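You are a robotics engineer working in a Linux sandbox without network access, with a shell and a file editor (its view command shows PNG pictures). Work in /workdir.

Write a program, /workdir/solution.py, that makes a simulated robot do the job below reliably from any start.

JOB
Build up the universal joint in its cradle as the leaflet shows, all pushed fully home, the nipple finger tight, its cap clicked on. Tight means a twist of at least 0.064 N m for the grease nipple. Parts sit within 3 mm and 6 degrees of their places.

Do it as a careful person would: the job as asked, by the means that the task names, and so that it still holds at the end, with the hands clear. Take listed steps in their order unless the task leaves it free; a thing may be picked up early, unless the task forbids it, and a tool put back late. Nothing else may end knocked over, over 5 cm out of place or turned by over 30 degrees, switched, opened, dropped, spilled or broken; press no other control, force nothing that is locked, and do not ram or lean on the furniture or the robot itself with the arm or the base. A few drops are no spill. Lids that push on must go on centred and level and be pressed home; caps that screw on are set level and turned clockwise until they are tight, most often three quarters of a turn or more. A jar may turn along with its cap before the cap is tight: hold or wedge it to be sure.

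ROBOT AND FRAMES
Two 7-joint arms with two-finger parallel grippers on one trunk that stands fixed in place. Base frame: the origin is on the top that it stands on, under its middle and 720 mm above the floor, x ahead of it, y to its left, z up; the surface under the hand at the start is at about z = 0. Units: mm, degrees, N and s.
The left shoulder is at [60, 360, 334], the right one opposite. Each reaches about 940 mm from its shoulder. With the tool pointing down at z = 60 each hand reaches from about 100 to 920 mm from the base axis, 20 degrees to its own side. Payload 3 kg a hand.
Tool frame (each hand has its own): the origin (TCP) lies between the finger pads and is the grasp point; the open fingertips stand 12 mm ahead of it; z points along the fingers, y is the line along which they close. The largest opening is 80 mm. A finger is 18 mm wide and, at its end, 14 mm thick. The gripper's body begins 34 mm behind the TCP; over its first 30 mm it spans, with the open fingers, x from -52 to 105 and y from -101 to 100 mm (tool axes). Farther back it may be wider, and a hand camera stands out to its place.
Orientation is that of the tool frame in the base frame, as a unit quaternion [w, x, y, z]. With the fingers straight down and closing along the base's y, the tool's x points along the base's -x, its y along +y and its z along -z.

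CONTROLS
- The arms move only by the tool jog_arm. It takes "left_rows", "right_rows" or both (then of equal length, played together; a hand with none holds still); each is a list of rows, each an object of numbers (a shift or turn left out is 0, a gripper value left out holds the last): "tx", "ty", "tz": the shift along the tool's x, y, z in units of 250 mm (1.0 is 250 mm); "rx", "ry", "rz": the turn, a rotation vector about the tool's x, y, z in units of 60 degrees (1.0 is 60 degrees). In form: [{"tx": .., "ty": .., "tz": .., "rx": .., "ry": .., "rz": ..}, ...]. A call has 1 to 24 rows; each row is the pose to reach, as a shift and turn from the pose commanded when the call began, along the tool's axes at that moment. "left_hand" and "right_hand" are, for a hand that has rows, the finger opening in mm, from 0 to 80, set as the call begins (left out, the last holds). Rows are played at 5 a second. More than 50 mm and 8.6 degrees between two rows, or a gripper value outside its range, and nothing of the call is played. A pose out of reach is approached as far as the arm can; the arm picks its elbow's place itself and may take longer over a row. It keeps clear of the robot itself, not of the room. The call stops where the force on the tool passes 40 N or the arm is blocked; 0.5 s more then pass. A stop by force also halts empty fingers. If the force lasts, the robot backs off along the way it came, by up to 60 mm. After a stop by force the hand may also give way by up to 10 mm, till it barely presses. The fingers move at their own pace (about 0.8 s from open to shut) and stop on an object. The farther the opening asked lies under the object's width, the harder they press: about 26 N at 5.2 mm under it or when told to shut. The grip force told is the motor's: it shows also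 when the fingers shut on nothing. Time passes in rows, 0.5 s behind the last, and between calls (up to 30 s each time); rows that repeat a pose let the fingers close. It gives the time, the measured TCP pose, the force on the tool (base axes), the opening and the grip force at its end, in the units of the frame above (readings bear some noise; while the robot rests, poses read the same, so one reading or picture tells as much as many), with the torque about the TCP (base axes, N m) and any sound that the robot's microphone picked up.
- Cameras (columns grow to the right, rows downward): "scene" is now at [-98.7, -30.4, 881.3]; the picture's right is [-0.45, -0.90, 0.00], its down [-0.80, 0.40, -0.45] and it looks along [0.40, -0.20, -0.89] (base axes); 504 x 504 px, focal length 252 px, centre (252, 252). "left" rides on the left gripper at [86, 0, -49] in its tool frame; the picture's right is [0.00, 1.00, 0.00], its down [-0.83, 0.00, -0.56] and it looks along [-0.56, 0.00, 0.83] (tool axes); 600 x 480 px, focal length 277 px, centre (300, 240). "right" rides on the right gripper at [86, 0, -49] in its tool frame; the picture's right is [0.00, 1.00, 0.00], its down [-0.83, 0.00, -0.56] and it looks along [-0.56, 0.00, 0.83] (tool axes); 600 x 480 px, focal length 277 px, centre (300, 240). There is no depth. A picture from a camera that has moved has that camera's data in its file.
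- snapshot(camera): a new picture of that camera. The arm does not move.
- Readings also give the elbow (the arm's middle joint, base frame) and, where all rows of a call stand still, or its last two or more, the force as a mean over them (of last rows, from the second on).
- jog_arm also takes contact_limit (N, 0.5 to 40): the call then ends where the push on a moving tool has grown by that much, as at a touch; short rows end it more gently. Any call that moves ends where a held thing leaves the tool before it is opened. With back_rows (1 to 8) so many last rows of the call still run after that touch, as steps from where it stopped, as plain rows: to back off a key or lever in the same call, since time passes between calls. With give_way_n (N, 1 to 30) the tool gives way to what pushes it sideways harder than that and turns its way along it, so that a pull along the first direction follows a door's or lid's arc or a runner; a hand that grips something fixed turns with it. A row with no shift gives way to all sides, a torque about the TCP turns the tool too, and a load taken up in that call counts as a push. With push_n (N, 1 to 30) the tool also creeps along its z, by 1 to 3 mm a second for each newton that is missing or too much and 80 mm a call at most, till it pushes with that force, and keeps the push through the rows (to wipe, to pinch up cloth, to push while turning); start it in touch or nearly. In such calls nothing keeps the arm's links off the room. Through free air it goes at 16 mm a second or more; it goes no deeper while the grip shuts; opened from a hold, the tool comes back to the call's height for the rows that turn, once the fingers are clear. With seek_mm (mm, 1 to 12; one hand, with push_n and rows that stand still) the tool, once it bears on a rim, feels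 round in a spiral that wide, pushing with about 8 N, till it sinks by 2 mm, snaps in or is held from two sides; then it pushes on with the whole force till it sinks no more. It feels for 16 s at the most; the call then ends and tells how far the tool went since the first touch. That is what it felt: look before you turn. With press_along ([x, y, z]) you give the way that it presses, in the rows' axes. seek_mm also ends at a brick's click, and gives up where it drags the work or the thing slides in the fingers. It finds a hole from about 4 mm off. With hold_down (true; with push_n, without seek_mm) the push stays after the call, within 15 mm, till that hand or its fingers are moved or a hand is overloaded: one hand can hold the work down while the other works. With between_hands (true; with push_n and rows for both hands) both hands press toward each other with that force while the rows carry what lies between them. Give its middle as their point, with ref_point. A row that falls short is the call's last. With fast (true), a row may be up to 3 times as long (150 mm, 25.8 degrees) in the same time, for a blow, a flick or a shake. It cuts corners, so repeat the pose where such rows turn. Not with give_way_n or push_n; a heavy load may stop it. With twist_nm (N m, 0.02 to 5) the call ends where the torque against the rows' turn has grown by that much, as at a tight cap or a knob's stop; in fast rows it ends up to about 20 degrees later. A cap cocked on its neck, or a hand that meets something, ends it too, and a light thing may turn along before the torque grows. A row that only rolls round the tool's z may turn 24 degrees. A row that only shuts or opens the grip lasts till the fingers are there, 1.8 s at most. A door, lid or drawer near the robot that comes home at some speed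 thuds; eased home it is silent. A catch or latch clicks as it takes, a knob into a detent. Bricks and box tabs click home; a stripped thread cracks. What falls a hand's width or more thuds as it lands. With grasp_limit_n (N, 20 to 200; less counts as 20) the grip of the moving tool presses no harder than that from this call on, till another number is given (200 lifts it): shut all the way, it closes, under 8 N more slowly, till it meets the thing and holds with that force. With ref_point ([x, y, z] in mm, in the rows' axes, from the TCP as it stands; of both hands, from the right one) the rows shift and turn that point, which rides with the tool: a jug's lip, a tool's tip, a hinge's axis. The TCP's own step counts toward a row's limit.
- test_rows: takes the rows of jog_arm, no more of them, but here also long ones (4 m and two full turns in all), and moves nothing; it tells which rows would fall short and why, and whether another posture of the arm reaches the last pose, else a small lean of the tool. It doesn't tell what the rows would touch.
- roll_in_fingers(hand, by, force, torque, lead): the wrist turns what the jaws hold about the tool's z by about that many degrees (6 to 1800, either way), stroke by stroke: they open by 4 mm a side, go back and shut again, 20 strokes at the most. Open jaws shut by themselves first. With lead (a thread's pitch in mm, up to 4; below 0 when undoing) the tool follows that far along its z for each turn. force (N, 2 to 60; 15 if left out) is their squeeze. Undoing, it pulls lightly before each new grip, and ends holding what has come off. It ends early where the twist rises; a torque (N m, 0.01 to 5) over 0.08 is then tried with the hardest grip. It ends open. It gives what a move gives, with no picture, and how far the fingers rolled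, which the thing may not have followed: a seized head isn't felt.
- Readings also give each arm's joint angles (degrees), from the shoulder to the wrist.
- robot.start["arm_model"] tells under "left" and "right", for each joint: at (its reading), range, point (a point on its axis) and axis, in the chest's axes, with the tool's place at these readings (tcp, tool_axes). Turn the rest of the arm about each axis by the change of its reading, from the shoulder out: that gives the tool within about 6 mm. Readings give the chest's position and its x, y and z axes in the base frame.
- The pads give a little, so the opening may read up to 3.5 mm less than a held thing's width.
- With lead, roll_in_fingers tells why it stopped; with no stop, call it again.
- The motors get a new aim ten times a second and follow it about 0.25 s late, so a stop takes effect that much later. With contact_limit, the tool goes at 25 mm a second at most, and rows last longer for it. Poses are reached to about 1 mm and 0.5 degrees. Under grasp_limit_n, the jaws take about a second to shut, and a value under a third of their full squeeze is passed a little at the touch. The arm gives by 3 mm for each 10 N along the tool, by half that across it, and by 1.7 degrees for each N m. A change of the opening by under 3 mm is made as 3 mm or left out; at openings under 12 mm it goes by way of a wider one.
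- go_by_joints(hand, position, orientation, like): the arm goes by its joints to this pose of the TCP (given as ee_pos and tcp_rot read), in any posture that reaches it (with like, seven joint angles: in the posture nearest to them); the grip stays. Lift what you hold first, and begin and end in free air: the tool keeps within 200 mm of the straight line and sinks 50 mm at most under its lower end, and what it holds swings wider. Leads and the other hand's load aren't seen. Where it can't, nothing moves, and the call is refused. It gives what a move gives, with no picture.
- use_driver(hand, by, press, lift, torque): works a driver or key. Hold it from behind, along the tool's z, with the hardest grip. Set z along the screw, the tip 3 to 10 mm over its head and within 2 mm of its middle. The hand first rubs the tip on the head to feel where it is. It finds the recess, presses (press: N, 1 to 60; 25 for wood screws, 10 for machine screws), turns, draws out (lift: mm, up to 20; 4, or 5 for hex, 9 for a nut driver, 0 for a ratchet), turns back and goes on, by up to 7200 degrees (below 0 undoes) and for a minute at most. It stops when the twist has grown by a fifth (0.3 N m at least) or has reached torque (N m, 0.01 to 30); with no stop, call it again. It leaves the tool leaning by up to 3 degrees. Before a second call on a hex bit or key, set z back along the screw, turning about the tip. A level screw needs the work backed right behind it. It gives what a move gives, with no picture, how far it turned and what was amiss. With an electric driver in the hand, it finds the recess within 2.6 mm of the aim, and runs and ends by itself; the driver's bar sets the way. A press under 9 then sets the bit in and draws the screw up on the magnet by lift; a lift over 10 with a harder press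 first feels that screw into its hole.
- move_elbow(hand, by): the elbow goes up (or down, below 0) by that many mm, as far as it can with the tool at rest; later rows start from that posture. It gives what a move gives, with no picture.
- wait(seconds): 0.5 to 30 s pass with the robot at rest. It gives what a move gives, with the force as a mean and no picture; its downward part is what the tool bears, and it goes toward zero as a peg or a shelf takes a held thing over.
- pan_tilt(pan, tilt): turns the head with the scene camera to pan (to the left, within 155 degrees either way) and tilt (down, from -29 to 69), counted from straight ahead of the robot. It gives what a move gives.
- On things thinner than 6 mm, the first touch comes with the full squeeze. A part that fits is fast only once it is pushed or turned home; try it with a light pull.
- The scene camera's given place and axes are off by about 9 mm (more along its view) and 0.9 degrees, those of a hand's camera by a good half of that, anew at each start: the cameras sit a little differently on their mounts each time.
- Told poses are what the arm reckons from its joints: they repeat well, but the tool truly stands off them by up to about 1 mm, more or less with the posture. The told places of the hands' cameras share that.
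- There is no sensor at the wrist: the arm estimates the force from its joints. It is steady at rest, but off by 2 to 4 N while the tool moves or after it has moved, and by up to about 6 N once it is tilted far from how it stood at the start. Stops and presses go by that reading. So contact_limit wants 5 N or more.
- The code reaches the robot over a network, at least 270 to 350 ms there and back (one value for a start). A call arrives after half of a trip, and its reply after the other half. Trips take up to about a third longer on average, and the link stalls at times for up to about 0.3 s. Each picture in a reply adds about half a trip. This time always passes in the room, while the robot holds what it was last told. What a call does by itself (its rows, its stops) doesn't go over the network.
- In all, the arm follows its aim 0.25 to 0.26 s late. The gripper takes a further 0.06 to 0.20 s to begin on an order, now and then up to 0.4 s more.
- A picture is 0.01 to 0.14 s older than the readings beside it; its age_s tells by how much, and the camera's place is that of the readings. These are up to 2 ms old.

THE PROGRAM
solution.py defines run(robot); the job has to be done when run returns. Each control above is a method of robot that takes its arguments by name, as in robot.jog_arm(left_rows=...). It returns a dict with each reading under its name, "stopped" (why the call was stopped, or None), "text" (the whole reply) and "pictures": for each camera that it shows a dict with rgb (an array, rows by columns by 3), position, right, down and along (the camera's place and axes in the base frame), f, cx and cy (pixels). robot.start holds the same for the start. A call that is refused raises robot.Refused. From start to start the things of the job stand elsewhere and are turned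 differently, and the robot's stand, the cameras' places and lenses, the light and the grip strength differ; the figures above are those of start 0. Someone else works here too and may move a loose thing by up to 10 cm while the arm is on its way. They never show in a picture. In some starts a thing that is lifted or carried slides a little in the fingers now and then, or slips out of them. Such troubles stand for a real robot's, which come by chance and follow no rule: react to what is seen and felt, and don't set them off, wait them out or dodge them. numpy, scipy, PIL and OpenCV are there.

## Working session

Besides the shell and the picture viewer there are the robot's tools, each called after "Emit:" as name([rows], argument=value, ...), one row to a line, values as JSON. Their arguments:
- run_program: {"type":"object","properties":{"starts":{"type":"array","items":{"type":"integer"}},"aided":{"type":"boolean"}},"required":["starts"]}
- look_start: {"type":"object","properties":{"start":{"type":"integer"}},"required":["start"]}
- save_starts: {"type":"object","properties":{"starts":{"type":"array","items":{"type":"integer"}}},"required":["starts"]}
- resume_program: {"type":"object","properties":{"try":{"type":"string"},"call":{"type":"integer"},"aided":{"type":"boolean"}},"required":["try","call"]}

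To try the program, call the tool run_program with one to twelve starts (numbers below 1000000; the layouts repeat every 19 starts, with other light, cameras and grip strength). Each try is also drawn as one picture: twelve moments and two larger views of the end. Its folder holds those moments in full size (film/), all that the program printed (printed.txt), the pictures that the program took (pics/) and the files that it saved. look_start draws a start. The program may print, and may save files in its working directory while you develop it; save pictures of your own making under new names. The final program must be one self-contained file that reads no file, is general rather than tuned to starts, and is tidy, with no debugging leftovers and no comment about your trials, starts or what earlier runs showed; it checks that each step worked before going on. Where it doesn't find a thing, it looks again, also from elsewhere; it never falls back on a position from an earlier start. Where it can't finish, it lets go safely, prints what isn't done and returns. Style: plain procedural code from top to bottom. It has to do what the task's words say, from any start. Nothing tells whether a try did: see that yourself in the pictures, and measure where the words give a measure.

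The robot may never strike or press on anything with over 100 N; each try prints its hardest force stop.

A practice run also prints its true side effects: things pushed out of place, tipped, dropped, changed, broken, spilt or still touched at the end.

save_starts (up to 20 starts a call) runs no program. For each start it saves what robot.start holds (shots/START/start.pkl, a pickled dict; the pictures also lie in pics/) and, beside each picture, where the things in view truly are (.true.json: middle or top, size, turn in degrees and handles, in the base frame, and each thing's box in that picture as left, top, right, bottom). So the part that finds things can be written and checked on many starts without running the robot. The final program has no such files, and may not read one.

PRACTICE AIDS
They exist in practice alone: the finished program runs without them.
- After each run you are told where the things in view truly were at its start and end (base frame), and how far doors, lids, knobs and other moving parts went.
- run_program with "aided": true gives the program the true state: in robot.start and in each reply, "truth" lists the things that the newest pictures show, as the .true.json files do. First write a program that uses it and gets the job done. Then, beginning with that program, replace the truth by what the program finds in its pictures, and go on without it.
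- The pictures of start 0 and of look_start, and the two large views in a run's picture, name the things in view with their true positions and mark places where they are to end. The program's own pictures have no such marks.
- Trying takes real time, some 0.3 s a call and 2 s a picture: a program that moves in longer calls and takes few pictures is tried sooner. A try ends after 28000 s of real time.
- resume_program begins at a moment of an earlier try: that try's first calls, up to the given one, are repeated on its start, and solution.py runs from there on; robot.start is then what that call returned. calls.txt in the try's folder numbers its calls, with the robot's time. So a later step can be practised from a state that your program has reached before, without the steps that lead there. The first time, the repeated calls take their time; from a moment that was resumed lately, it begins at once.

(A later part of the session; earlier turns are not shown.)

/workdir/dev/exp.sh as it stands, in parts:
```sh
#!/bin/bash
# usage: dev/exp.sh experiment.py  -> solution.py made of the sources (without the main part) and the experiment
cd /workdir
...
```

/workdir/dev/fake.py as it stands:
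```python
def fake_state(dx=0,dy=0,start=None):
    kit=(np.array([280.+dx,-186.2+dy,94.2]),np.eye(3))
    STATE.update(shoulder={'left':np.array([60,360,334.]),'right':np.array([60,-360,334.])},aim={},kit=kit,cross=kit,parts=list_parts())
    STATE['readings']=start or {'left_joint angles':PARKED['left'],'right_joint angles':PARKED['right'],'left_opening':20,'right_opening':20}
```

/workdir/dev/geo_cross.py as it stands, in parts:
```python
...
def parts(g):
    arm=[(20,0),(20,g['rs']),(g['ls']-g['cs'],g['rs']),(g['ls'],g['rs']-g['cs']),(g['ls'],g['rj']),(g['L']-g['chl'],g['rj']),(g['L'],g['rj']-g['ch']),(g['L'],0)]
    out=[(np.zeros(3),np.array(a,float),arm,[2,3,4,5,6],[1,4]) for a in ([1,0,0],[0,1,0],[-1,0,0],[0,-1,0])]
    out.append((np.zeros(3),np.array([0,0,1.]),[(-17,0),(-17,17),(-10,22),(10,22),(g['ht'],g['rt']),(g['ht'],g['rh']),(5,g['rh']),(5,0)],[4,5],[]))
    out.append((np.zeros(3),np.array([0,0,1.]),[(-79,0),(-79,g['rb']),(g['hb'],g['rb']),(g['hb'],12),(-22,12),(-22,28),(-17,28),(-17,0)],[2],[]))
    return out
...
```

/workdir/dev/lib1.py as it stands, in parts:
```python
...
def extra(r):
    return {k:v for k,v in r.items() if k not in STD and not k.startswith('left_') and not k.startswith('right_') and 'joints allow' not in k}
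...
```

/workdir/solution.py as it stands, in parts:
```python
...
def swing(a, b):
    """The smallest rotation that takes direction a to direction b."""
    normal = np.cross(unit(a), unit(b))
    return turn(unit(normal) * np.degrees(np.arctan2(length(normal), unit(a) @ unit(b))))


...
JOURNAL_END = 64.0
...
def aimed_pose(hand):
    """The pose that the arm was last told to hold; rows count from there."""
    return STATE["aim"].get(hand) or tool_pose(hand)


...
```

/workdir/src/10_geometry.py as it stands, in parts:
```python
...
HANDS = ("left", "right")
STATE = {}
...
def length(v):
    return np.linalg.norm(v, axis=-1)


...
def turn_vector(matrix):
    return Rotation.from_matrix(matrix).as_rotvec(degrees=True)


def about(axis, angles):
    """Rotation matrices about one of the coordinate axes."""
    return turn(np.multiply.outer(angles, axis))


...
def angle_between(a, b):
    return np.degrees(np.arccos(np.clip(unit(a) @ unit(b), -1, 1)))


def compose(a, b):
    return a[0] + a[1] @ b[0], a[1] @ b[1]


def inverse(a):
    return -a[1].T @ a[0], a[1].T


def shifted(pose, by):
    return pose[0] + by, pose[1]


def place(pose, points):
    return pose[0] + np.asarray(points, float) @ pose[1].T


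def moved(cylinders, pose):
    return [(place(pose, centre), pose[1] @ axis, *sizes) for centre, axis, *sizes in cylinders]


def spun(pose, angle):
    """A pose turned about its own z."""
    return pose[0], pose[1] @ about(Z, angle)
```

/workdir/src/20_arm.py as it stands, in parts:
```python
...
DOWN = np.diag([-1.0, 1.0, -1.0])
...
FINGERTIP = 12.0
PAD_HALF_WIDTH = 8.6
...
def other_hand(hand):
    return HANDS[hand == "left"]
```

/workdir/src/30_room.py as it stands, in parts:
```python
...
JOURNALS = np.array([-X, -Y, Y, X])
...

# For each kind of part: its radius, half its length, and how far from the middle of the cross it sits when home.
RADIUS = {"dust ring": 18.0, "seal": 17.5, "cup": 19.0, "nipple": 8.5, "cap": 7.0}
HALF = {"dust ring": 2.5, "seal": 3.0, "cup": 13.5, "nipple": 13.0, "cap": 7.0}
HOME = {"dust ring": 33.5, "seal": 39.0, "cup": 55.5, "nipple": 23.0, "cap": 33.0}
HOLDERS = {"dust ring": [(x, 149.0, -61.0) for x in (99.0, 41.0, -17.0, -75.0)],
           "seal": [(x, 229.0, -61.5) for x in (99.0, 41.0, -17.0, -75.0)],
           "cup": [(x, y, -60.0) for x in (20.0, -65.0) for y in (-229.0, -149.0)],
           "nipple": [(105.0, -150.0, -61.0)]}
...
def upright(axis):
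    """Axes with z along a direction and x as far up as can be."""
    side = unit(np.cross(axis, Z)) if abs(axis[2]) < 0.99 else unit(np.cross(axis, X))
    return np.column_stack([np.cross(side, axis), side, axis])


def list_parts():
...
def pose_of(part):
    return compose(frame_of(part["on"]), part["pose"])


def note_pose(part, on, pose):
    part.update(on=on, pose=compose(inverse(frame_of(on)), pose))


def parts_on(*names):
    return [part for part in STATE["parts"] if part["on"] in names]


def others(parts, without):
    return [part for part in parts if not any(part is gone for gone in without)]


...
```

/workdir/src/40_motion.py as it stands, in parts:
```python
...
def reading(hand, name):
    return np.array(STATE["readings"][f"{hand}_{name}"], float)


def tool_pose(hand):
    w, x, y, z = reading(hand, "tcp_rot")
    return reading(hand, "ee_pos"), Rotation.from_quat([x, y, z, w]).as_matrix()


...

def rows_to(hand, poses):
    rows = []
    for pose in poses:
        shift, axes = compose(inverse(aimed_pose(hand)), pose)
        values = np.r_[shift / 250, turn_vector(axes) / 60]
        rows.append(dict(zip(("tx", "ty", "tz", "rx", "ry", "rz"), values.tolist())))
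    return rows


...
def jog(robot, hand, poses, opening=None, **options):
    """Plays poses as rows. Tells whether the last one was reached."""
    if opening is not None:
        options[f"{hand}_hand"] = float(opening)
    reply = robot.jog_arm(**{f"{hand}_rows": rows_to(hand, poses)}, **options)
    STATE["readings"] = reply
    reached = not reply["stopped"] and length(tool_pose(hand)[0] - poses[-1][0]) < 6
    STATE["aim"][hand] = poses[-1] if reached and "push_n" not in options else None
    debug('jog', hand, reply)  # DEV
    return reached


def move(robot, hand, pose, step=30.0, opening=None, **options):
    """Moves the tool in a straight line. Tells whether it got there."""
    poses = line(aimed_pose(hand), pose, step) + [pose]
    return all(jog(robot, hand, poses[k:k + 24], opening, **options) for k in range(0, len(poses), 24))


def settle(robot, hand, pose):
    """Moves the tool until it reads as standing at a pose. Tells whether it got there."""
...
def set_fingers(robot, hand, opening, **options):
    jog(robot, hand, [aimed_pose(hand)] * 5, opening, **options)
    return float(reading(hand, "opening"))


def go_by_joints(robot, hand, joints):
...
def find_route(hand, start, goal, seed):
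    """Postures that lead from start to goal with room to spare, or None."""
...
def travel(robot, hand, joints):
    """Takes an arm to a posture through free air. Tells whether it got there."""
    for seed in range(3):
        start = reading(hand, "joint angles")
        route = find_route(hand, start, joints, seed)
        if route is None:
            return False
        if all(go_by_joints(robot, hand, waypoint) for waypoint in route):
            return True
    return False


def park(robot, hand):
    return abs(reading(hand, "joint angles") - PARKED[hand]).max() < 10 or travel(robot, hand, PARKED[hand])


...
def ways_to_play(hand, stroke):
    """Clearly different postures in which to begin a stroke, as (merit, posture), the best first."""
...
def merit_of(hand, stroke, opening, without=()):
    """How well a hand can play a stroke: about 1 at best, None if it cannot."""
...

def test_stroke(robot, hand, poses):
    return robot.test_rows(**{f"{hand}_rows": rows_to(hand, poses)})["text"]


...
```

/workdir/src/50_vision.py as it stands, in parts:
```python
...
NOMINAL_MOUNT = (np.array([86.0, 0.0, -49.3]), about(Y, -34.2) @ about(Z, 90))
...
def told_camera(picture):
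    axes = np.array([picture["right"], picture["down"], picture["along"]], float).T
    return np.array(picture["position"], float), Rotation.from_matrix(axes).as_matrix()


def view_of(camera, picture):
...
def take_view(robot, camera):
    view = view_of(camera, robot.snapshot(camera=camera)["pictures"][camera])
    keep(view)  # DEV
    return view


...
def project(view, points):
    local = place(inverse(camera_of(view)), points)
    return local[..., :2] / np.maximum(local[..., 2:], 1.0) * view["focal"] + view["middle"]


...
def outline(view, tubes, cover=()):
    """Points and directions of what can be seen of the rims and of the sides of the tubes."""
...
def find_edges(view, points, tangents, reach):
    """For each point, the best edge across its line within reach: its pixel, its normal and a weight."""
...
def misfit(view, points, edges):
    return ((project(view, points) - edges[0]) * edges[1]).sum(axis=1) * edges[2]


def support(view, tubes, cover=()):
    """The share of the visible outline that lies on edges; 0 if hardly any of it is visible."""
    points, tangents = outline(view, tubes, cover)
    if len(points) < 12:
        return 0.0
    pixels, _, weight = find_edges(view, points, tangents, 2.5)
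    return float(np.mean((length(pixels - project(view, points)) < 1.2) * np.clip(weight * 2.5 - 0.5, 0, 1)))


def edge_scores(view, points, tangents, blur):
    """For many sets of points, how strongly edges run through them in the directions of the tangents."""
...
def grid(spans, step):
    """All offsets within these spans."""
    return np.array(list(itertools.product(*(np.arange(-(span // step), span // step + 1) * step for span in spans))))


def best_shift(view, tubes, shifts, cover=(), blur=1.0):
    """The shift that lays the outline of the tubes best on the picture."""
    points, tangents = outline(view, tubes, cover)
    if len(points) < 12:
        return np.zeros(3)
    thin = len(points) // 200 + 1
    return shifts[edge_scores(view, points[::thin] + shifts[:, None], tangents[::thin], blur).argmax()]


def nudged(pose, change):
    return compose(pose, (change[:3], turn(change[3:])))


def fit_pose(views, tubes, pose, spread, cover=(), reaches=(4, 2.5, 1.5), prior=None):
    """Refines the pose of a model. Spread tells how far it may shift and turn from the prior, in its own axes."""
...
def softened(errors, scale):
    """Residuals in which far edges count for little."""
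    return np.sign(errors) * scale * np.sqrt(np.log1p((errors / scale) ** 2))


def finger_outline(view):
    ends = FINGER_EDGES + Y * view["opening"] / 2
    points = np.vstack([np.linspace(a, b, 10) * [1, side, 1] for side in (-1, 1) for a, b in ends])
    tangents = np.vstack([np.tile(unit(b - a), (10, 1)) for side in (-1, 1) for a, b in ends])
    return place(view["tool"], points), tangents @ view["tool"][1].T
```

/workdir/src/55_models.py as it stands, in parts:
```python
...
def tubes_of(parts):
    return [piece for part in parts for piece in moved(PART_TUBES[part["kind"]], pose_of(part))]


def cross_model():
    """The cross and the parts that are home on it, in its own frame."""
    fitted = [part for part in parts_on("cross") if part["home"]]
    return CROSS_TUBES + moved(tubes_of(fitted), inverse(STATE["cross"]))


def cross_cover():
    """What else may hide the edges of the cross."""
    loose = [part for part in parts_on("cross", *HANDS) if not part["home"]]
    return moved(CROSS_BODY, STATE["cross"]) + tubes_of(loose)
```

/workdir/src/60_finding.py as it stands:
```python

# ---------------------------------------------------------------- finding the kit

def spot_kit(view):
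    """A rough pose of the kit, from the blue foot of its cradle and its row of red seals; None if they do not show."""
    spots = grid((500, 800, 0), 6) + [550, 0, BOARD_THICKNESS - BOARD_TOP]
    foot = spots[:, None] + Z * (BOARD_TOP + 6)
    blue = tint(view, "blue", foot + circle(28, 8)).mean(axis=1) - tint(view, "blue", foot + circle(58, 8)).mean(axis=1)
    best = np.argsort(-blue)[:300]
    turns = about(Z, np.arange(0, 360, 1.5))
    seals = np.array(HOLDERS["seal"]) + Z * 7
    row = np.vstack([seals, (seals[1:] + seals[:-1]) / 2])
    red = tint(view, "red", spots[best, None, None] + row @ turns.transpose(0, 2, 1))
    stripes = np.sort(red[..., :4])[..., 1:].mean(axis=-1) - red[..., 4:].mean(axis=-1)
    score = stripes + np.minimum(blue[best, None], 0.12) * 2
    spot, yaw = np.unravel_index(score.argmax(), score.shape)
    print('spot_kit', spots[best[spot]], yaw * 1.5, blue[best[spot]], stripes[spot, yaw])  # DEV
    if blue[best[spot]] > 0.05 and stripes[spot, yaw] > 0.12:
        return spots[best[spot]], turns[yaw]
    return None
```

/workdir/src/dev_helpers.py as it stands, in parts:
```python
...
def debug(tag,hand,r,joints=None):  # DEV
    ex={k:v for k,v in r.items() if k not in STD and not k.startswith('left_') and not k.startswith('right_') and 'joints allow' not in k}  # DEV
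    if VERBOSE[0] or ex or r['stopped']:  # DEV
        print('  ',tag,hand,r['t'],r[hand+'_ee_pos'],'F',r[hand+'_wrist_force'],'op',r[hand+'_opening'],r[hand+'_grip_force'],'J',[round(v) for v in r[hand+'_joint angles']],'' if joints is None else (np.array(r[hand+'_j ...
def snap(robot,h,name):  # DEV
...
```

```bash
cd /workdir; python3 - <<'EOF'
s=open('/workdir/src/50_vision.py').read()
a=s.index('def best_shift('); b=s.index('def nudged')
s=s[:a]+'''def search_pose(view, tubes, poses, shifts, cover=(), blur=1.0, reluctance=0.0):
    """Tries each pose of a model at all shifts; gives the one whose outline lies best on the picture."""
    best, best_score = poses[0], -1.0
    for pose in poses:
        points, tangents = outline(view, moved(tubes, pose), cover)
        if len(points) >= 8:
            thin = len(points) // 200 + 1
            scores = edge_scores(view, points[::thin] + shifts[:, None], tangents[::thin], blur)
            scores -= reluctance * (length(shifts) + length(turn_vector(pose[1] @ poses[0][1].T)) / 4)
            if scores.max() > best_score:
                best, best_score = shifted(pose, shifts[scores.argmax()]), scores.max()
    return best


'''+s[b:]
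s=s.replace('''    if len(points) < 12:
        return 0.0''','''    if len(points) < 8:
        return 0.0''')
open('/workdir/src/50_vision.py','w').write(s)

s=open('/workdir/src/40_motion.py').read()
s=s.replace('''    reply = robot.jog_arm(**{f"{hand}_rows": rows_to(hand, poses)}, **options)
    STATE["readings"] = reply
''','''    reply = robot.jog_arm(**{f"{hand}_rows": rows_to(hand, poses)}, **options)
    note_reply(hand, reply)
''')
s=s.replace('''    STATE["readings"] = reply
    STATE["aim"][hand] = None
    debug('goq\'''','''    note_reply(hand, reply)
    debug('goq\'''')
s=s.replace('''def rows_to(''','''def note_reply(hand, reply):
    """Keeps the readings after a move, and marks a part as lost if the fingers have shut further than it allows."""
    STATE["readings"] = reply
    STATE["aim"][hand] = None
    STATE["heard"] += str(reply.get("heard", ""))
    for part in parts_on(hand):
        if reading(hand, "opening") < WIDTH[part["kind"]] - 3.5:
            print(f"The {part['kind']} has slipped out of the fingers.")
            part["on"] = None


def rows_to(''')
s=s.replace('''    for seed in range(3):
        start = reading(hand, "joint angles")
        route = find_route(hand, start, joints, seed)
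        if route is None:
            return False
        if all(go_by_joints(robot, hand, waypoint) for waypoint in route):
            return True
    return False
''','''    load = parts_on(hand)
    for seed in range(3):
        route = find_route(hand, reading(hand, "joint angles"), joints, seed)
        if route is None:
            return False
        if all(go_by_joints(robot, hand, waypoint) for waypoint in route):
            return True
        if len(parts_on(hand)) < len(load):
            return False
    return False
''')
a=s.index('def test_stroke(')
s=s[:a]+'''def ranked(hand, strokes, opening, without=()):
    """The strokes that a hand can play, as (merit, hand, stroke), the best first."""
    options = [(merit_of(hand, stroke, opening, without), hand, stroke) for stroke in strokes]
    return best_first(option for option in options if option[0] is not None)


def best_first(options):
    return sorted(options, key=lambda option: -option[0])


def begin_stroke(robot, hand, stroke):
    """Takes the hand to the first pose of a stroke, in a posture from which the robot can play the rest."""
    if not park(robot, other_hand(hand)):
        return False
    here, load = reading(hand, "joint angles"), parts_on(hand)
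    for _, joints in best_first((merit - length(way - here) / 1500, way) for merit, way in ways_to_play(hand, stroke)):
        if len(parts_on(hand)) == len(load) and travel(robot, hand, joints):
            text = robot.test_rows(**{f"{hand}_rows": rows_to(hand, stroke)})["text"]
            if "short" not in text:
                return True
            print('   stroke refused', joints.round(), text)  # DEV
    return False


def begin_best(robot, options):
    """Begins the first of the ranked strokes that works out. Gives its hand and the stroke, or None twice."""
    for merit, hand, stroke in options[:4]:
        print(f'   begin {hand} merit {merit:.2f} at', stroke[1][0].round(1), 'z', stroke[1][1][:, 2].round(2), 'x', stroke[1][1][:, 0].round(2))  # DEV
        if begin_stroke(robot, hand, stroke):
            return hand, stroke
    return None, None


def backed(pose, by):
    return shifted(pose, -by * pose[1][:, 2])

'''
open('/workdir/src/40_motion.py','w').write(s)

s=open('/workdir/src/30_room.py').read()
s=s.replace('''# For each kind of part: its radius, half its length, and how far from the middle of the cross it sits when home.
''','''# For each kind of part: its radius, half its length, its width between the fingers, and how far from the middle
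# of the cross it sits when home.
''')
s=s.replace('''HOME = {''','''WIDTH = {"dust ring": 5.0, "seal": 6.0, "cup": 38.0, "nipple": 15.0, "cap": 14.0}
HOME = {''')
open('/workdir/src/30_room.py','w').write(s)
EOF
cat >> src/60_finding.py <<'EOF'


def look_from_above(robot, hands, targets, openings=None):
    """Pictures of (point, distance) targets, all taken with the tool turned the same, handy way."""
    options = []
    for hand, yaw, pitch, lean in itertools.product(hands, range(0, 360, 30), (10, 34, 52), (-25, 0, 25)):
        axes = about(Z, yaw) @ DOWN @ about(X, lean) @ about(Y, pitch)
        eye, sight = compose((np.zeros(3), axes), STATE["mount"][hand])
        stroke = [(point - sight @ [0, -0.08 * distance, distance] - eye, axes) for point, distance in targets]
        merit = merit_of(hand, stroke, 80)
        if merit is not None:
            detour = length(turn_vector(axes @ tool_pose(hand)[1].T)) + length(stroke[0][0] - tool_pose(hand)[0]) / 4
            options.append((merit - angle_between(sight[:, 2], -Z) / 120 - detour / 900, hand, stroke * 2))
    hand, stroke = begin_best(robot, best_first(options))
    views = []
    for k in range(len(targets) if hand else 0):
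        move(robot, hand, stroke[k])
        set_fingers(robot, hand, openings[k] if openings else 80)
        views.append(take_view(robot, hand))
    return views


def fit_mount(views, cross_views, reaches):
    """Corrects where a camera sits on its hand, from its pictures of the fingers and of the cross."""
    hand, cross = views[0]["camera"], STATE["cross"]
    shift, axes = compose(inverse(NOMINAL_MOUNT), STATE["mount"][hand])
    change = np.r_[shift, turn_vector(axes), np.zeros(6)]
    spread = np.array([6, 6, 6, 0.4, 0.4, 0.4, 9, 9, 5, 0.1, 0.1, 5])

    def adopt(trial):
        STATE["mount"][hand], STATE["cross"] = nudged(NOMINAL_MOUNT, trial[:6]), nudged(cross, trial[6:])

    for reach in reaches:
        fingers = [(view, finger_outline(view)[0], find_edges(view, *finger_outline(view), reach)) for view in views]
        crosses = []
        for view in cross_views:
            view.pop("clear", None)
            points, tangents = outline(view, moved(CROSS_TUBES, STATE["cross"]), cross_cover())
            crosses.append((view, place(inverse(STATE["cross"]), points), find_edges(view, points, tangents, reach)))

        def residuals(trial):
            adopt(trial)
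            errors = [misfit(view, points, edges) for view, points, edges in fingers]
            errors += [misfit(view, place(STATE["cross"], local), edges) for view, local, edges in crosses]
            return np.r_[softened(np.concatenate(errors), reach / 4), trial / spread]

        change = least_squares(residuals, change, max_nfev=8).x
        adopt(change)
    print('   mount', hand, change.round(2))  # DEV


def search_cross(view, span):
    """Looks for the cross up to this far from where it was thought to be."""
    turned = [spun(STATE["cross"], yaw) for yaw in (0, -3, 3, -6, 6, -9, 9, -12, 12)]
    STATE["cross"] = search_pose(view, cross_model() + CRADLE_TUBES, turned, grid((span, span, 0), 3), blur=2.0)


def calibrate(robot, hand):
    """Measures the camera's place on the hand, and the pose of the cross. Tells whether that worked."""
    centre = STATE["cross"][0]
    targets = [(centre, 270), (centre + Y * 55, 220), (centre + X * 45, 200), (centre - Y * 20, 185)]
    views = look_from_above(robot, [hand], targets, (80, 55, 20, 70))
    if not views:
        return False
    STATE["mount"][hand] = NOMINAL_MOUNT
    shifts, scores = grid((15, 15, 15), 1.5), 0
    for view in views:
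        points, tangents = finger_outline(view)
        scores = scores + edge_scores(view, points - (shifts @ view["tool"][1].T)[:, None], tangents, 1.5)
    STATE["mount"][hand] = shifted(NOMINAL_MOUNT, shifts[scores.argmax()])
    fit_mount(views, [], (5, 3))
    search_cross(views[0], 60)
    fit_mount(views, views, (6, 4, 2.5, 1.5))
    STATE["kit"], STATE["level"] = STATE["cross"], STATE["cross"][0][2]
    supports = [support(view, moved(CROSS_TUBES, STATE["cross"]), cross_cover()) for view in views]
    print('   calibrated', hand, STATE["cross"][0].round(2), turn_vector(STATE["cross"][1]).round(2), np.round(supports, 2))  # DEV
    return min(supports) > 0.4


def find_kit(robot):
    """Finds the kit with the head's camera and measures it with those of both hands."""
    for pan in (None, 0, -35, 35, -15):
        if pan is None:
            view = view_of("scene", robot.start["pictures"]["scene"])
        else:
            STATE["readings"] = robot.pan_tilt(pan=pan, tilt=60)
            view = take_view(robot, "scene")
        STATE["kit"] = STATE["cross"] = spot_kit(view)
        if STATE["kit"] is not None and all(calibrate(robot, hand) for hand in HANDS):
            return True
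    return False

EOF
cat > src/65_measuring.py <<'EOF'

# ---------------------------------------------------------------- measuring close up

def measure_cross(view):
    """Corrects the pose of the cross, and of the kit with it. Tells whether the cross was seen."""
    tubes, cover, before = cross_model(), cross_cover(), STATE["cross"]
    level = np.r_[before[0][:2], STATE["level"]], about(Z, turn_vector(before[1])[2])
    pose = search_pose(view, tubes, [level], grid((5, 5, 0), 1), cover)
    pose = fit_pose([view], tubes, pose, np.array([3, 3, 0.4, 0.1, 0.1, 2]), cover)
    share = support(view, moved(tubes, pose), cover)
    print(f'   cross v{view.get("n")}', pose[0].round(2), turn_vector(pose[1]).round(2), round(share, 2))  # DEV
    shown(view, moved(tubes, pose), cover)  # DEV
    if share > 0.4:
        STATE["kit"], STATE["cross"] = shifted(STATE["kit"], pose[0] - before[0]), pose
    return share > 0.4


def measure_resting(view, part):
    """Corrects the pose of a part that waits to be picked up. Tells whether it was seen."""
    tubes, before = PART_TUBES[part["kind"]], pose_of(part)
    cover = tubes_of(others(parts_on("kit"), [part])) + holder_tubes()
    pose = search_pose(view, tubes, [before], grid((4, 4, 0), 0.8), cover, reluctance=0.01)
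    model = moved(tubes, (np.zeros(3), pose[1]))
    centre, axes = fit_pose([view], model, (pose[0], np.eye(3)), np.array([2, 2, 0.3, 1, 1, 2]), cover, (2.5, 1.5))
    pose = centre, axes @ pose[1]
    share = support(view, moved(tubes, pose), cover)
    print(f'   resting v{view.get("n")}', part["kind"], pose[0].round(2), (pose[0] - before[0]).round(2), pose[1][:, 2].round(2), round(share, 2))  # DEV
    shown(view, moved(tubes, pose), cover)  # DEV
    if share > 0.4:
        note_pose(part, "kit", pose)
    return share > 0.4


def holder_tubes():
    stands = [(np.array(centre) - Z * 12, Z, 7, 14, 0) for centre in HOLDERS["nipple"]]
    return moved(stands, STATE["kit"])


def measure_held(view, part, cover=()):
    """Corrects the pose of a part in the fingers. Tells whether it was seen."""
    centre, axes = part["pose"]
    is_ring = part["kind"] in RINGS
    # A ring is seen edge-on, and only the ends of that view tell where it hangs.
    model = moved(PART_TUBES[part["kind"]][:1 if is_ring else None], (np.zeros(3), axes))
    expected = compose(view["tool"], (centre, np.eye(3)))
    tilts = (0,) if is_ring else (0, -5, 5, -10, 10, -15, 15, -20, 20)
    tilted = [(expected[0], expected[1] @ about(Y, tilt)) for tilt in tilts]
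    pose = search_pose(view, model, tilted, grid((8, 0, 8), 0.7) @ view["tool"][1].T, cover, reluctance=0.02)
    slid = length(pose[0] - expected[0]) > 2.5 or length(turn_vector(pose[1] @ expected[1].T)) > 6
    spread = np.array([1.5, 0.2, 1.5 if slid else 0.5, 0.5, 3 if slid else 1, 0.5])
    pose = fit_pose([view], model, pose, spread, cover, (2.5, 1.5), pose if slid else expected)
    share = support(view, moved(model, pose), cover)
    print(f'   held v{view.get("n")}', part["kind"], compose(inverse(expected), pose)[0].round(2), turn_vector(expected[1].T @ pose[1]).round(1), 'SLID' if slid else '', round(share, 2))  # DEV
    shown(view, moved(model, pose), cover)  # DEV
    if share > 0.35:
        part["pose"] = compose(inverse(view["tool"]), (pose[0], pose[1] @ axes))
    return share > 0.35


def seat(axis, distance):
    """The pose of a part that sits this far out along an axis of the cross."""
    return compose(STATE["cross"], (axis * distance, upright(axis)))


def measure_seated(view, part, axis, low, high):
    """How far out on its seat a part sits, between these bounds; None if it is not seen there."""
    tubes = PART_TUBES[part["kind"]]
    cover = moved(cross_model() + CROSS_BODY, STATE["cross"])
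    middle = seat(axis, (low + high) / 2)
    pose = search_pose(view, tubes, [middle], grid((0, 0, (high - low) / 2), 0.5) @ middle[1].T, cover)
    pose = fit_pose([view], tubes, pose, np.array([0.1, 0.1, 2, 1, 1, 0.1]), cover, (2.5, 1.5))
    share = support(view, moved(tubes, pose), cover)
    distance = place(inverse(STATE["cross"]), pose[0]) @ axis
    print(f'   seated v{view.get("n")}', part["kind"], round(distance, 2), 'tilt', round(angle_between(pose[1][:, 2], middle[1][:, 2]), 1), round(share, 2))  # DEV
    shown(view, moved(tubes, pose), cover)  # DEV
    return distance if share > 0.35 else None

EOF
cat >> src/dev_helpers.py <<'EOF'
def shown(view,tubes,cover=()):  # DEV
    P=outline(view,tubes,cover)[0]  # DEV
    if 'n' in view and len(P):  # DEV
        with open('marks.pkl','ab') as f: pickle.dump((view['n'],project(view,P)),f)  # DEV
EOF
cat > src/70_grips.py <<'EOF'

# ---------------------------------------------------------------- ways to hold and to push a part
# A grip is a tool pose in the frame of the part.

SIDE_ON = np.column_stack([Z, Y, -X])
OPENING = {"dust ring": 18.0, "seal": 18.0, "cup": 50.0, "nipple": 28.0, "cap": 28.0}
RELEASE = {"dust ring": 12.0, "seal": 12.0, "cup": 48.0, "nipple": 26.0, "cap": 26.0}
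PUSH_OPENING = {"dust ring": 25.0, "seal": 25.0, "cup": 25.0, "cap": 0.0}

# How far from the middle of the cross a part is still clear of its seat, and how far in the hand takes it.
CLEAR = {"dust ring": 71.0, "seal": 71.0, "cup": 82.0, "nipple": 34.0, "cap": 47.0}
TAKEN_TO = {"dust ring": 56.0, "seal": 57.5, "cup": 53.5, "nipple": 25.5, "cap": 28.0}


def both_ways(grips):
    return [spun(grip, angle) for grip in grips for angle in (0, 180)]


def from_the_end(tip_height, tilts):
    """Grips from the outer end of a part, with the lowest corner of the fingertips at a height along it."""
    heights = tip_height + FINGERTIP * np.cos(np.radians(tilts)) + PAD_HALF_WIDTH * np.sin(np.radians(tilts))
    return both_ways((Z * height, about(Y, tilt - 90) @ SIDE_ON) for tilt, height in zip(tilts, heights))


def grips_for(kind):
    """Rings are pinched by their wall, cups across their sides, nipple and cap from above."""
    if kind in RINGS:
        return both_ways([spun((X * (11.7 + FINGERTIP), SIDE_ON), 90)])
    if kind == "cup":
        return both_ways(backed((np.zeros(3), about(Y, tilt) @ SIDE_ON), 4) for tilt in range(-40, 41, 10))
    return from_the_end(-3.5 if kind == "nipple" else -5.0, [0, 15, 30, 45])


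def pushes_for(kind):
    """Tool poses that touch a part's outer face: astride the journal, or with the fingertips on the cap."""
    if kind == "cap":
        return from_the_end(HALF[kind], [0, 15, 30])
    return both_ways([(X * 3.5 + Z * (HALF[kind] + PAD_HALF_WIDTH), SIDE_ON)])


def from_above(pose, grip, step):
    """The angles by which a grip may be turned round a part so that the hand still comes from above."""
    return [angle for angle in range(0, 360, step) if compose(spun(pose, angle), grip)[1][2, 2] < -0.55]


def pick_strokes(part, grip):
    pose = pose_of(part)
    step = {"nipple": 60, "cap": 30}.get(part["kind"], 15)
    grasps = [compose(spun(pose, angle), grip) for angle in from_above(pose, grip, step)]
    return [[backed(grasp, 60), grasp, shifted(grasp, Z * 45)] for grasp in grasps]


def seat_strokes(axis, grip, outer, inner):
    """Strokes that come down beside a seat and then go in along it."""
    strokes = []
    for angle in from_above(seat(axis, 0), grip, 30 if axis[2] else 15):
        start, end = (compose(spun(seat(axis, distance), angle), grip) for distance in (outer, inner))
        strokes.append([backed(start, 40), start, end, backed(end, 45)])
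    return strokes


def place_options(hand, kind, axis, grip, without):
    without = list(without) + [part for part in parts_on("cross") if axis[2] and part["kind"] == "nipple"]
    return ranked(hand, seat_strokes(axis, grip, CLEAR[kind], max(TAKEN_TO[kind], HOME[kind])), RELEASE[kind], without)


def pick_options(hand, part, grip, without):
    return ranked(hand, pick_strokes(part, grip), OPENING[part["kind"]], without)


def merits(kind, options_of):
    """For each hand and grip, the merit of the best stroke; -1 if there is none."""
    return np.array([[max([option[0] for option in options_of(hand, grip)], default=-1.0) for grip in grips_for(kind)]
                     for hand in HANDS])


def joint_merits(picking, placing):
    return np.where((picking > -1) & (placing > -1), np.minimum(picking, placing) + (picking + placing) / 5, -2.0)


def share_out(parts):
    """Which journal gets which of these parts, taken in this order, so that the hardest carry is the easiest."""
    kind = parts[0]["kind"]
    picking = [merits(kind, lambda hand, grip: pick_options(hand, part, grip, parts[:k + 1]))
               for k, part in enumerate(parts)]
    placing = [merits(kind, lambda hand, grip: place_options(hand, kind, axis, grip, parts)) for axis in JOURNALS]
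    table = np.array([[joint_merits(pick, put).max() for put in placing] for pick in picking])
    print('   share', kind, '\n', table.round(2))  # DEV
    orders = itertools.permutations(range(len(JOURNALS)))
    return JOURNALS[list(max(orders, key=lambda order: sorted(table[range(len(parts)), order].round(2))))]

EOF
cat > dev/t_share.py <<'EOF'
exec(open('/workdir/dev/dv.py').read())
for d in ((0,0),(50,0),(0,-50),(50,-50),(0,-100),(50,-100),(0,-150),(28,-140)):
    fake_state(*d); print(d)
    for kind in ('seal','cup'):
        t=time.time(); print(share_out([p for p in STATE['parts'] if p['kind']==kind]).tolist(),time.time()-t)
    n=[p for p in STATE['parts'] if p['kind']=='nipple'][0]
    a=merits('nipple',lambda h,g:pick_options(h,n,g,[n])); b=merits('nipple',lambda h,g:place_options(h,'nipple',Z,g,[n])); print(a,'\n',b)
EOF
python3 dev/t_share.py
```

```text
(0, 0)
   share seal 
 [[1.33 1.36 1.38 1.36]
 [1.33 1.36 1.38 1.36]
 [1.29 1.29 1.3  1.29]
 [1.29 1.3  1.3  1.3 ]]
[[-1.0, -0.0, -0.0], [-0.0, -1.0, -0.0], [0.0, 1.0, 0.0], [1.0, 0.0, 0.0]] 2.1548197269439697
   share cup 
 [[0.73 0.9  1.13 1.13]
 [1.07 0.9  1.07 1.07]
 [0.31 0.36 0.35 0.37]
 [0.76 0.75 0.77 0.76]]
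[[-0.0, -1.0, -0.0], [-1.0, -0.0, -0.0], [1.0, 0.0, 0.0], [0.0, 1.0, 0.0]] 12.053729057312012
[[ 0.94  0.94  0.88  0.88  0.8   0.81  0.7  -1.  ]
 [ 0.29  0.29  0.79  0.79  0.85  0.53  0.78 -1.  ]] 
 [[ 0.98  0.98  0.92  0.92  0.84  0.84  0.75  0.75]
 [-1.   -1.    0.41  0.41  0.79  0.79  0.8   0.8 ]]
(50, 0)
   share seal 
 [[1.3  1.36 1.38 1.36]
 [1.3  1.36 1.38 1.36]
 [1.3  1.36 1.38 1.36]
 [1.29 1.3  1.31 1.3 ]]
[[-1.0, -0.0, -0.0], [-0.0, -1.0, -0.0], [1.0, 0.0, 0.0], [0.0, 1.0, 0.0]] 3.005681037902832
   share cup 
 [[0.82 1.07 1.19 1.2 ]
 [1.06 1.07 1.19 1.2 ]
 [0.49 0.9  0.93 0.93]
 [1.29 1.25 1.29 1.29]]
[[-0.0, -1.0, -0.0], [1.0, 0.0, 0.0], [0.0, 1.0, 0.0], [-1.0, -0.0, -0.0]] 13.896300554275513
[[ 0.35  0.35  0.88  0.88  0.8   0.8   0.53 -1.  ]
 [ 0.84  0.84  0.92  0.91  0.85  0.81  0.78 -1.  ]] 
 [[0.98 0.98 0.92 0.92 0.85 0.85 0.74 0.74]
 [0.21 0.21 0.76 0.76 0.87 0.87 0.81 0.81]]
(0, -50)
   share seal 
 [[1.25 1.35 1.37 1.36]
 [1.25 1.35 1.37 1.36]
 [1.25 1.35 1.37 1.36]
 [1.25 1.3  1.3  1.3 ]]
[[-0.0, -1.0, -0.0], [0.0, 1.0, 0.0], [1.0, 0.0, 0.0], [-1.0, -0.0, -0.0]] 2.1473588943481445
   share cup 
 [[0.34 0.92 1.13 1.14]
 [0.66 0.89 0.92 0.93]
 [0.38 0.44 0.52 0.52]
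 [0.67 0.68 0.7  0.7 ]]
[[-0.0, -1.0, -0.0], [1.0, 0.0, 0.0], [0.0, 1.0, 0.0], [-1.0, -0.0, -0.0]] 8.61696457862854
[[-1.   -1.    0.87  0.88  0.8   0.81  0.52 -1.  ]
 [ 0.3   0.3   0.8   0.8   0.85  0.62  0.79 -1.  ]] 
 [[ 0.97  0.97  0.91  0.91  0.84  0.84  0.74  0.74]
 [-1.   -1.    0.19  0.19  0.67  0.67  0.77  0.77]]
(50, -50)
   share seal 
 [[1.3  1.34 1.37 1.35]
 [1.31 1.34 1.37 1.35]
 [1.31 1.35 1.37 1.35]
 [1.31 1.35 1.37 1.35]]
[[0.0, 1.0, 0.0], [-1.0, -0.0, -0.0], [-0.0, -1.0, -0.0], [1.0, 0.0, 0.0]] 2.6500301361083984
   share cup 
 [[0.57 1.1  1.18 1.2 ]
 [0.27 1.08 1.18 1.2 ]
 [0.41 0.94 0.97 0.97]
 [1.24 1.23 1.24 1.24]]
[[-0.0, -1.0, -0.0], [1.0, 0.0, 0.0], [0.0, 1.0, 0.0], [-1.0, -0.0, -0.0]] 11.383405923843384
[[-1.   -1.   -0.01  0.12  0.8   0.8   0.53 -1.  ]
 [ 0.83  0.83  0.92  0.92  0.85  0.82  0.78 -1.  ]] 
 [[ 0.97  0.97  0.91  0.91  0.85  0.85  0.74  0.74]
 [-0.12 -0.12  0.6   0.6   0.86  0.86  0.8   0.8 ]]
(0, -100)
   share seal 
 [[0.81 1.32 1.36 1.35]
 [0.81 1.32 1.37 1.35]
 [0.81 1.32 1.37 1.35]
 [0.81 1.32 1.37 1.35]]
[[-1.0, -0.0, -0.0], [-0.0, -1.0, -0.0], [0.0, 1.0, 0.0], [1.0, 0.0, 0.0]] 2.3885915279388428
   share cup 
 [[-0.09  0.99  1.1   1.13]
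 [-2.    0.94  0.96  0.97]
 [-0.17  0.69  0.8   0.8 ]
 [ 0.3   0.4   0.74  0.73]]
[[-0.0, -1.0, -0.0], [1.0, 0.0, 0.0], [0.0, 1.0, 0.0], [-1.0, -0.0, -0.0]] 8.730414152145386
[[-1.   -1.   -1.   -1.    0.31  0.51  0.29 -1.  ]
 [ 0.47  0.47  0.83  0.81  0.86  0.74  0.79 -1.  ]] 
 [[ 0.97  0.97  0.91  0.91  0.84  0.84  0.73  0.73]
 [-1.   -1.    0.01  0.01  0.48  0.48  0.81  0.81]]
(50, -100)
   share seal 
 [[1.23 1.33 1.36 1.34]
 [1.23 1.33 1.36 1.34]
 [1.23 1.33 1.36 1.34]
 [1.23 1.33 1.36 1.34]]
[[-1.0, -0.0, -0.0], [-0.0, -1.0, -0.0], [0.0, 1.0, 0.0], [1.0, 0.0, 0.0]] 2.0251288414001465
   share cup 
 [[ 0.54  1.12  1.19  1.25]
 [-0.07  1.08  1.14  1.19]
 [ 0.51  1.06  1.08  1.08]
 [ 1.03  1.13  1.14  1.14]]
[[-0.0, -1.0, -0.0], [1.0, 0.0, 0.0], [0.0, 1.0, 0.0], [-1.0, -0.0, -0.0]] 8.531815767288208
[[-1.   -1.   -1.   -1.   -1.   -1.   -0.45 -1.  ]
 [ 0.85  0.85  0.93  0.93  0.85  0.83  0.78 -1.  ]] 
 [[ 0.96  0.96  0.91  0.91  0.84  0.84  0.73  0.73]
 [-1.   -1.    0.41  0.4   0.76  0.76  0.8   0.8 ]]
(0, -150)
   share seal 
 [[-2.    1.16  1.36  1.33]
 [-2.    1.14  1.36  1.33]
 [-2.    1.13  1.36  1.33]
 [-2.    1.13  1.36  1.33]]
[[-0.0, -1.0, -0.0], [-1.0, -0.0, -0.0], [0.0, 1.0, 0.0], [1.0, 0.0, 0.0]] 2.064643621444702
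   share cup 
 [[-0.89  1.11  1.12  1.17]
 [-2.    1.08  1.05  1.14]
 [-0.95  0.88  0.97  0.98]
 [-0.99  0.36  0.36  0.34]]
[[-1.0, -0.0, -0.0], [-0.0, -1.0, -0.0], [1.0, 0.0, 0.0], [0.0, 1.0, 0.0]] 8.730971097946167
[[-1.   -1.   -1.   -1.   -1.   -1.   -1.   -1.  ]
 [ 0.61  0.61  0.92  0.92  0.86  0.83  0.79 -1.  ]] 
 [[ 0.94  0.94  0.88  0.89  0.8   0.83  0.73  0.74]
 [-1.   -1.   -0.06 -0.06  0.35  0.34  0.69  0.69]]
(28, -140)
   share seal 
 [[0.56 1.15 1.36 1.33]
 [0.56 1.14 1.36 1.33]
 [0.57 1.14 1.36 1.33]
 [0.57 1.13 1.36 1.33]]
[[-0.0, -1.0, -0.0], [0.0, 1.0, 0.0], [-1.0, -0.0, -0.0], [1.0, 0.0, 0.0]] 2.0772547721862793
   share cup 
 [[-0.21  1.14  1.14  1.19]
 [-0.27  1.09  1.14  1.19]
 [-0.27  1.01  1.08  1.09]
 [-0.3   0.48  0.49  0.5 ]]
[[-1.0, -0.0, -0.0], [-0.0, -1.0, -0.0], [0.0, 1.0, 0.0], [1.0, 0.0, 0.0]] 8.423031568527222
[[-1.   -1.   -1.   -1.   -1.   -1.   -1.   -1.  ]
 [ 0.82  0.82  0.92  0.92  0.86  0.83  0.78 -1.  ]] 
 [[ 0.95  0.95  0.9   0.9   0.84  0.84  0.72  0.74]
 [-1.   -1.    0.16  0.16  0.67  0.64  0.77  0.77]]
```

```bash
cd /workdir; cat > src/80_steps.py <<'EOF'

# ---------------------------------------------------------------- the steps

def distance_out(pose, axis):
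    return place(inverse(STATE["cross"]), pose[0]) @ axis


def press(robot, hand, pose, limit, step=1.2):
    """Moves slowly toward a pose until the force has grown by a limit. Tells whether the pose was reached."""
    return move(robot, hand, pose, step, contact_limit=limit)


def withdraw(robot, hand, by=45):
    move(robot, hand, backed(aimed_pose(hand), by), 12)


def pick_up(robot, part, axis):
    """Takes a resting part in a grip that suits its seat."""
    kind = part["kind"]
    table = joint_merits(merits(kind, lambda hand, grip: pick_options(hand, part, grip, [part])),
                         merits(kind, lambda hand, grip: place_options(hand, kind, axis, grip, [part])))
    for index in np.argsort(-table, axis=None)[:4]:
        side, number = np.unravel_index(index, table.shape)
        if table[side, number] > -2:
            grip = grips_for(kind)[number]
            print('  plan', kind, HANDS[side], number, table[side, number].round(2))  # DEV
            hand, stroke = begin_best(robot, pick_options(HANDS[side], part, grip, [part])[:2])
            if hand:
                return grasp(robot, hand, part, stroke)
    return False


def grasp(robot, hand, part, stroke):
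    """From the first pose of a pick stroke: looks, goes down, grips and lifts. Tells whether the part came along."""
    kind = part["kind"]
    grip = compose(inverse(pose_of(part)), stroke[1])
    move(robot, hand, stroke[0], opening=OPENING[kind])
    set_fingers(robot, hand, OPENING[kind])
    if not measure_resting(take_view(robot, hand), part):
        part["on"] = None
        return False
    goal = compose(pose_of(part), grip)
    if not (settle(robot, hand, backed(goal, 24)) and press(robot, hand, goal, 8, 4) and settle(robot, hand, goal)):
        withdraw(robot, hand)
        return False
    if abs(set_fingers(robot, hand, 0) - WIDTH[kind] + 1) > 2.5:
        set_fingers(robot, hand, OPENING[kind])
        withdraw(robot, hand)
        return False
    note_pose(part, hand, pose_of(part))
    part["pose"] = part["pose"][0] * [1, 0, 1], part["pose"][1]
    move(robot, hand, shifted(aimed_pose(hand), Z * 45), 9)
    return part["on"] == hand


def seating_pose(hand, part, axis, distance):
    """The tool pose, turned as little as can be, that puts the held part on the line of its seat."""
    centre, axes = seat(axis, distance)
    tool = aimed_pose(hand)[1]
    tool = swing(tool @ part["pose"][1][:, 2], axes[:, 2]) @ tool
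    return centre - tool @ part["pose"][0], tool


def put_on(robot, part, axis):
    """Takes a held part to its seat, slides or presses it on and lets go. Tells whether it is there."""
    hand, kind = part["on"], part["kind"]
    grip = inverse(compose(part["pose"], (np.zeros(3), np.eye(3))))
    _, stroke = begin_best(robot, place_options(hand, kind, axis, grip, [part]))
    if stroke is None or not move(robot, hand, stroke[0]):
        return False
    view = take_view(robot, hand)
    if not (measure_held(view, part) and measure_cross(view)):
        return False
    for _ in range(3):
        ready = seating_pose(hand, part, axis, CLEAR[kind])
        if not (move(robot, hand, seating_pose(hand, part, axis, CLEAR[kind] + 3), 10) and settle(robot, hand, ready)):
            return False
        view = take_view(robot, hand)
        measure_cross(view)
        measure_held(view, part, moved(cross_model() + CROSS_BODY, STATE["cross"]))
        settle(robot, hand, seating_pose(hand, part, axis, CLEAR[kind] - 1))
        STATE["heard"] = ""
        press(robot, hand, seating_pose(hand, part, axis, TAKEN_TO[kind]), 16 if kind == "cap" else 6)
        if part["on"] != hand:
            return False
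        distance = distance_out(pose_of(part), axis)
        print('   taken to', distance.round(2), STATE["heard"])  # DEV
        if distance < ENGAGED[kind]:
            break
    else:
        withdraw(robot, hand)
        return False
    note_pose(part, "cross", seat(axis, distance))
    set_fingers(robot, hand, RELEASE[kind])
    withdraw(robot, hand)
    return check_seat(take_view(robot, hand), part, axis)


ENGAGED = {"dust ring": 58.0, "seal": 58.7, "cup": 68.0, "nipple": 29.0, "cap": 39.0}


def check_seat(view, part, axis):
    """Measures how far out a part sits, and notes whether it is home. Tells whether it was seen."""
    measure_cross(view)
    expected = distance_out(pose_of(part), axis)
    distance = measure_seated(view, part, axis, max(expected - 4, HOME[part["kind"]] - 1.5), expected + 4)
    if distance is None:
        part["on"] = None
        return False
    note_pose(part, "cross", seat(axis, distance))
    part["home"] = distance < HOME[part["kind"]] + 1.2 and part["kind"] != "nipple"
    return True


def push_home(robot, part, axis):
    """Pushes a part that hangs on its seat as far as it goes."""
    kind = part["kind"]
    outer = max(distance_out(pose_of(part), axis) + 6, JOURNAL_END - 4 if kind in RINGS else 0)
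    strokes = [stroke for push in pushes_for(kind) for stroke in seat_strokes(axis, push, outer, HOME[kind])]
    options = best_first(option for hand in HANDS for option in ranked(hand, strokes, PUSH_OPENING[kind], [part]))
    hand, stroke = begin_best(robot, options)
    if hand is None:
        return False
    push = compose(inverse(seat(axis, outer)), stroke[1])
    move(robot, hand, stroke[0], opening=PUSH_OPENING[kind])
    measure_cross(take_view(robot, hand))
    start, near, end = (compose(seat(axis, distance), push) for distance in (outer, HOME[kind] + 2, HOME[kind] - 2.5))
    if press(robot, hand, start, 8, 6) and settle(robot, hand, start):
        press(robot, hand, near, 9, 3)
        press(robot, hand, end, 16 if kind == "cap" else 7, 0.7)
        distance = distance_out(compose(tool_pose(hand), inverse(push)), axis)
        print('   pushed to', distance.round(2), reading(hand, "wrist_force"))  # DEV
        note_pose(part, "cross", seat(axis, distance))
        move(robot, hand, compose(seat(axis, distance + 4), push))
    withdraw(robot, hand)
    return check_seat(take_view(robot, hand), part, axis)


def screw_in(robot, part):
    """Turns the nipple, which stands in its hole, until it is finger tight."""
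    grip = grips_for("nipple")[0]
    distance = distance_out(pose_of(part), Z)
    strokes = seat_strokes(Z, grip, distance + 5, distance)
    hand, stroke = begin_best(robot, best_first(option for hand in HANDS for option in ranked(hand, strokes, 28, [part])))
    if hand is None:
        return False
    grip = compose(inverse(seat(Z, distance)), stroke[2])
    move(robot, hand, stroke[0], opening=28)
    if not check_seat(take_view(robot, hand), part, Z):
        return False
    goal = compose(pose_of(part), grip)
    if not (settle(robot, hand, backed(goal, 18)) and press(robot, hand, goal, 8, 4) and settle(robot, hand, goal)):
        withdraw(robot, hand)
        return False
    take_view(robot, hand)  # DEV
    tight = False
    for _ in range(4):
        reply = robot.roll_in_fingers(hand=hand, by=720, force=15, torque=0.08, lead=1.5)
        note_reply(hand, reply)
        debug('roll', hand, reply)  # DEV
        tight = "torque asked" in str(reply["stopped"])
        if reply["stopped"]:
            break
    note_pose(part, "cross", seat(Z, distance_out(compose(tool_pose(hand), inverse(grip)), Z)))
    withdraw(robot, hand)
    if check_seat(take_view(robot, hand), part, Z):
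        part["home"] = tight and distance_out(pose_of(part), Z) < HOME["nipple"] + 1.5
    return part["home"]


def search_part(robot, part):
    return False


def install(robot, part, axis):
    """Brings a part home on its seat from wherever it is. Tells whether that worked."""
    for _ in range(10):
        print('STEP', part["kind"], axis, part["on"], STATE["readings"]["t"], 'calls', CALLS[0])  # DEV
        if part["on"] is None:
            if not search_part(robot, part):
                return False
        elif part["on"] == "kit":
            pick_up(robot, part, axis)
        elif part["on"] in HANDS:
            put_on(robot, part, axis)
        elif part["kind"] == "nipple":
            screw_in(robot, part)
        else:
            push_home(robot, part, axis)
        if part["home"]:
            return True
    return False

EOF
cat > src/90_run.py <<'EOF'

def take_stock(start):
    STATE.update(readings=start, aim={}, heard="", parts=list_parts())
    STATE["mount"] = {"scene": (np.zeros(3), np.eye(3)), "left": NOMINAL_MOUNT, "right": NOMINAL_MOUNT}
    STATE["shoulder"], STATE["told offset"] = {}, {}
    for hand in HANDS:
        STATE["shoulder"][hand] = np.add(start["chest position"], start["arm_model"][hand]["point"][0])
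        told_tool = compose(told_camera(start["pictures"][hand]), inverse(NOMINAL_MOUNT))
        STATE["told offset"][hand] = told_tool[0] - reading(hand, "ee_pos")


def build_joint(robot):
    """Does the steps of the leaflet in their order. Gives what could not be done, or None."""
    if not find_kit(robot):
        return "the kit was not found, so nothing is fitted"
    for kind in HOME:
        parts = [part for part in STATE["parts"] if part["kind"] == kind]
        for part, axis in zip(parts, share_out(parts) if len(parts) > 1 else [Z]):
            if not install(robot, part, axis):
                return f"a {kind} could not be fitted, and the steps after it are left undone"
    return None


def run(robot):
    robot = Counted(robot)  # DEV
    take_stock(robot.start)
    undone = build_joint(robot)
    for hand in HANDS:
        park(robot, hand)
    print(f"Not finished: {undone}." if undone else "The universal joint is built up.")
EOF
cat >> src/dev_helpers.py <<'EOF'
CALLS=[0]  # DEV
class Counted:  # DEV
    def __init__(s,r): s.r=r; s.start=r.start; s.Refused=r.Refused  # DEV
    def __getattr__(s,n):  # DEV
        def f(**k):  # DEV
            CALLS[0]+=1; return getattr(s.r,n)(**k)  # DEV
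        return f  # DEV
EOF
cat > dev/build.sh <<'EOF'
#!/bin/bash
# dev/build.sh [final] [extra.py]
cd /workdir
if [ "$1" = final ]; then
  cat src/[0-9]*.py | grep -v '# DEV$' | python3 -c "
import sys,re
s=sys.stdin.read()
s=re.sub(r'\n{4,}','\n\n\n',s).rstrip('\n')+'\n'
open('solution.py','w').write(s)"
else
  cat src/[0-8]*.py src/dev_helpers.py src/9*.py $1 > solution.py
fi
python3 -m py_compile solution.py
EOF
chmod +x dev/build.sh; dev/build.sh
```

```text
(no output)
```

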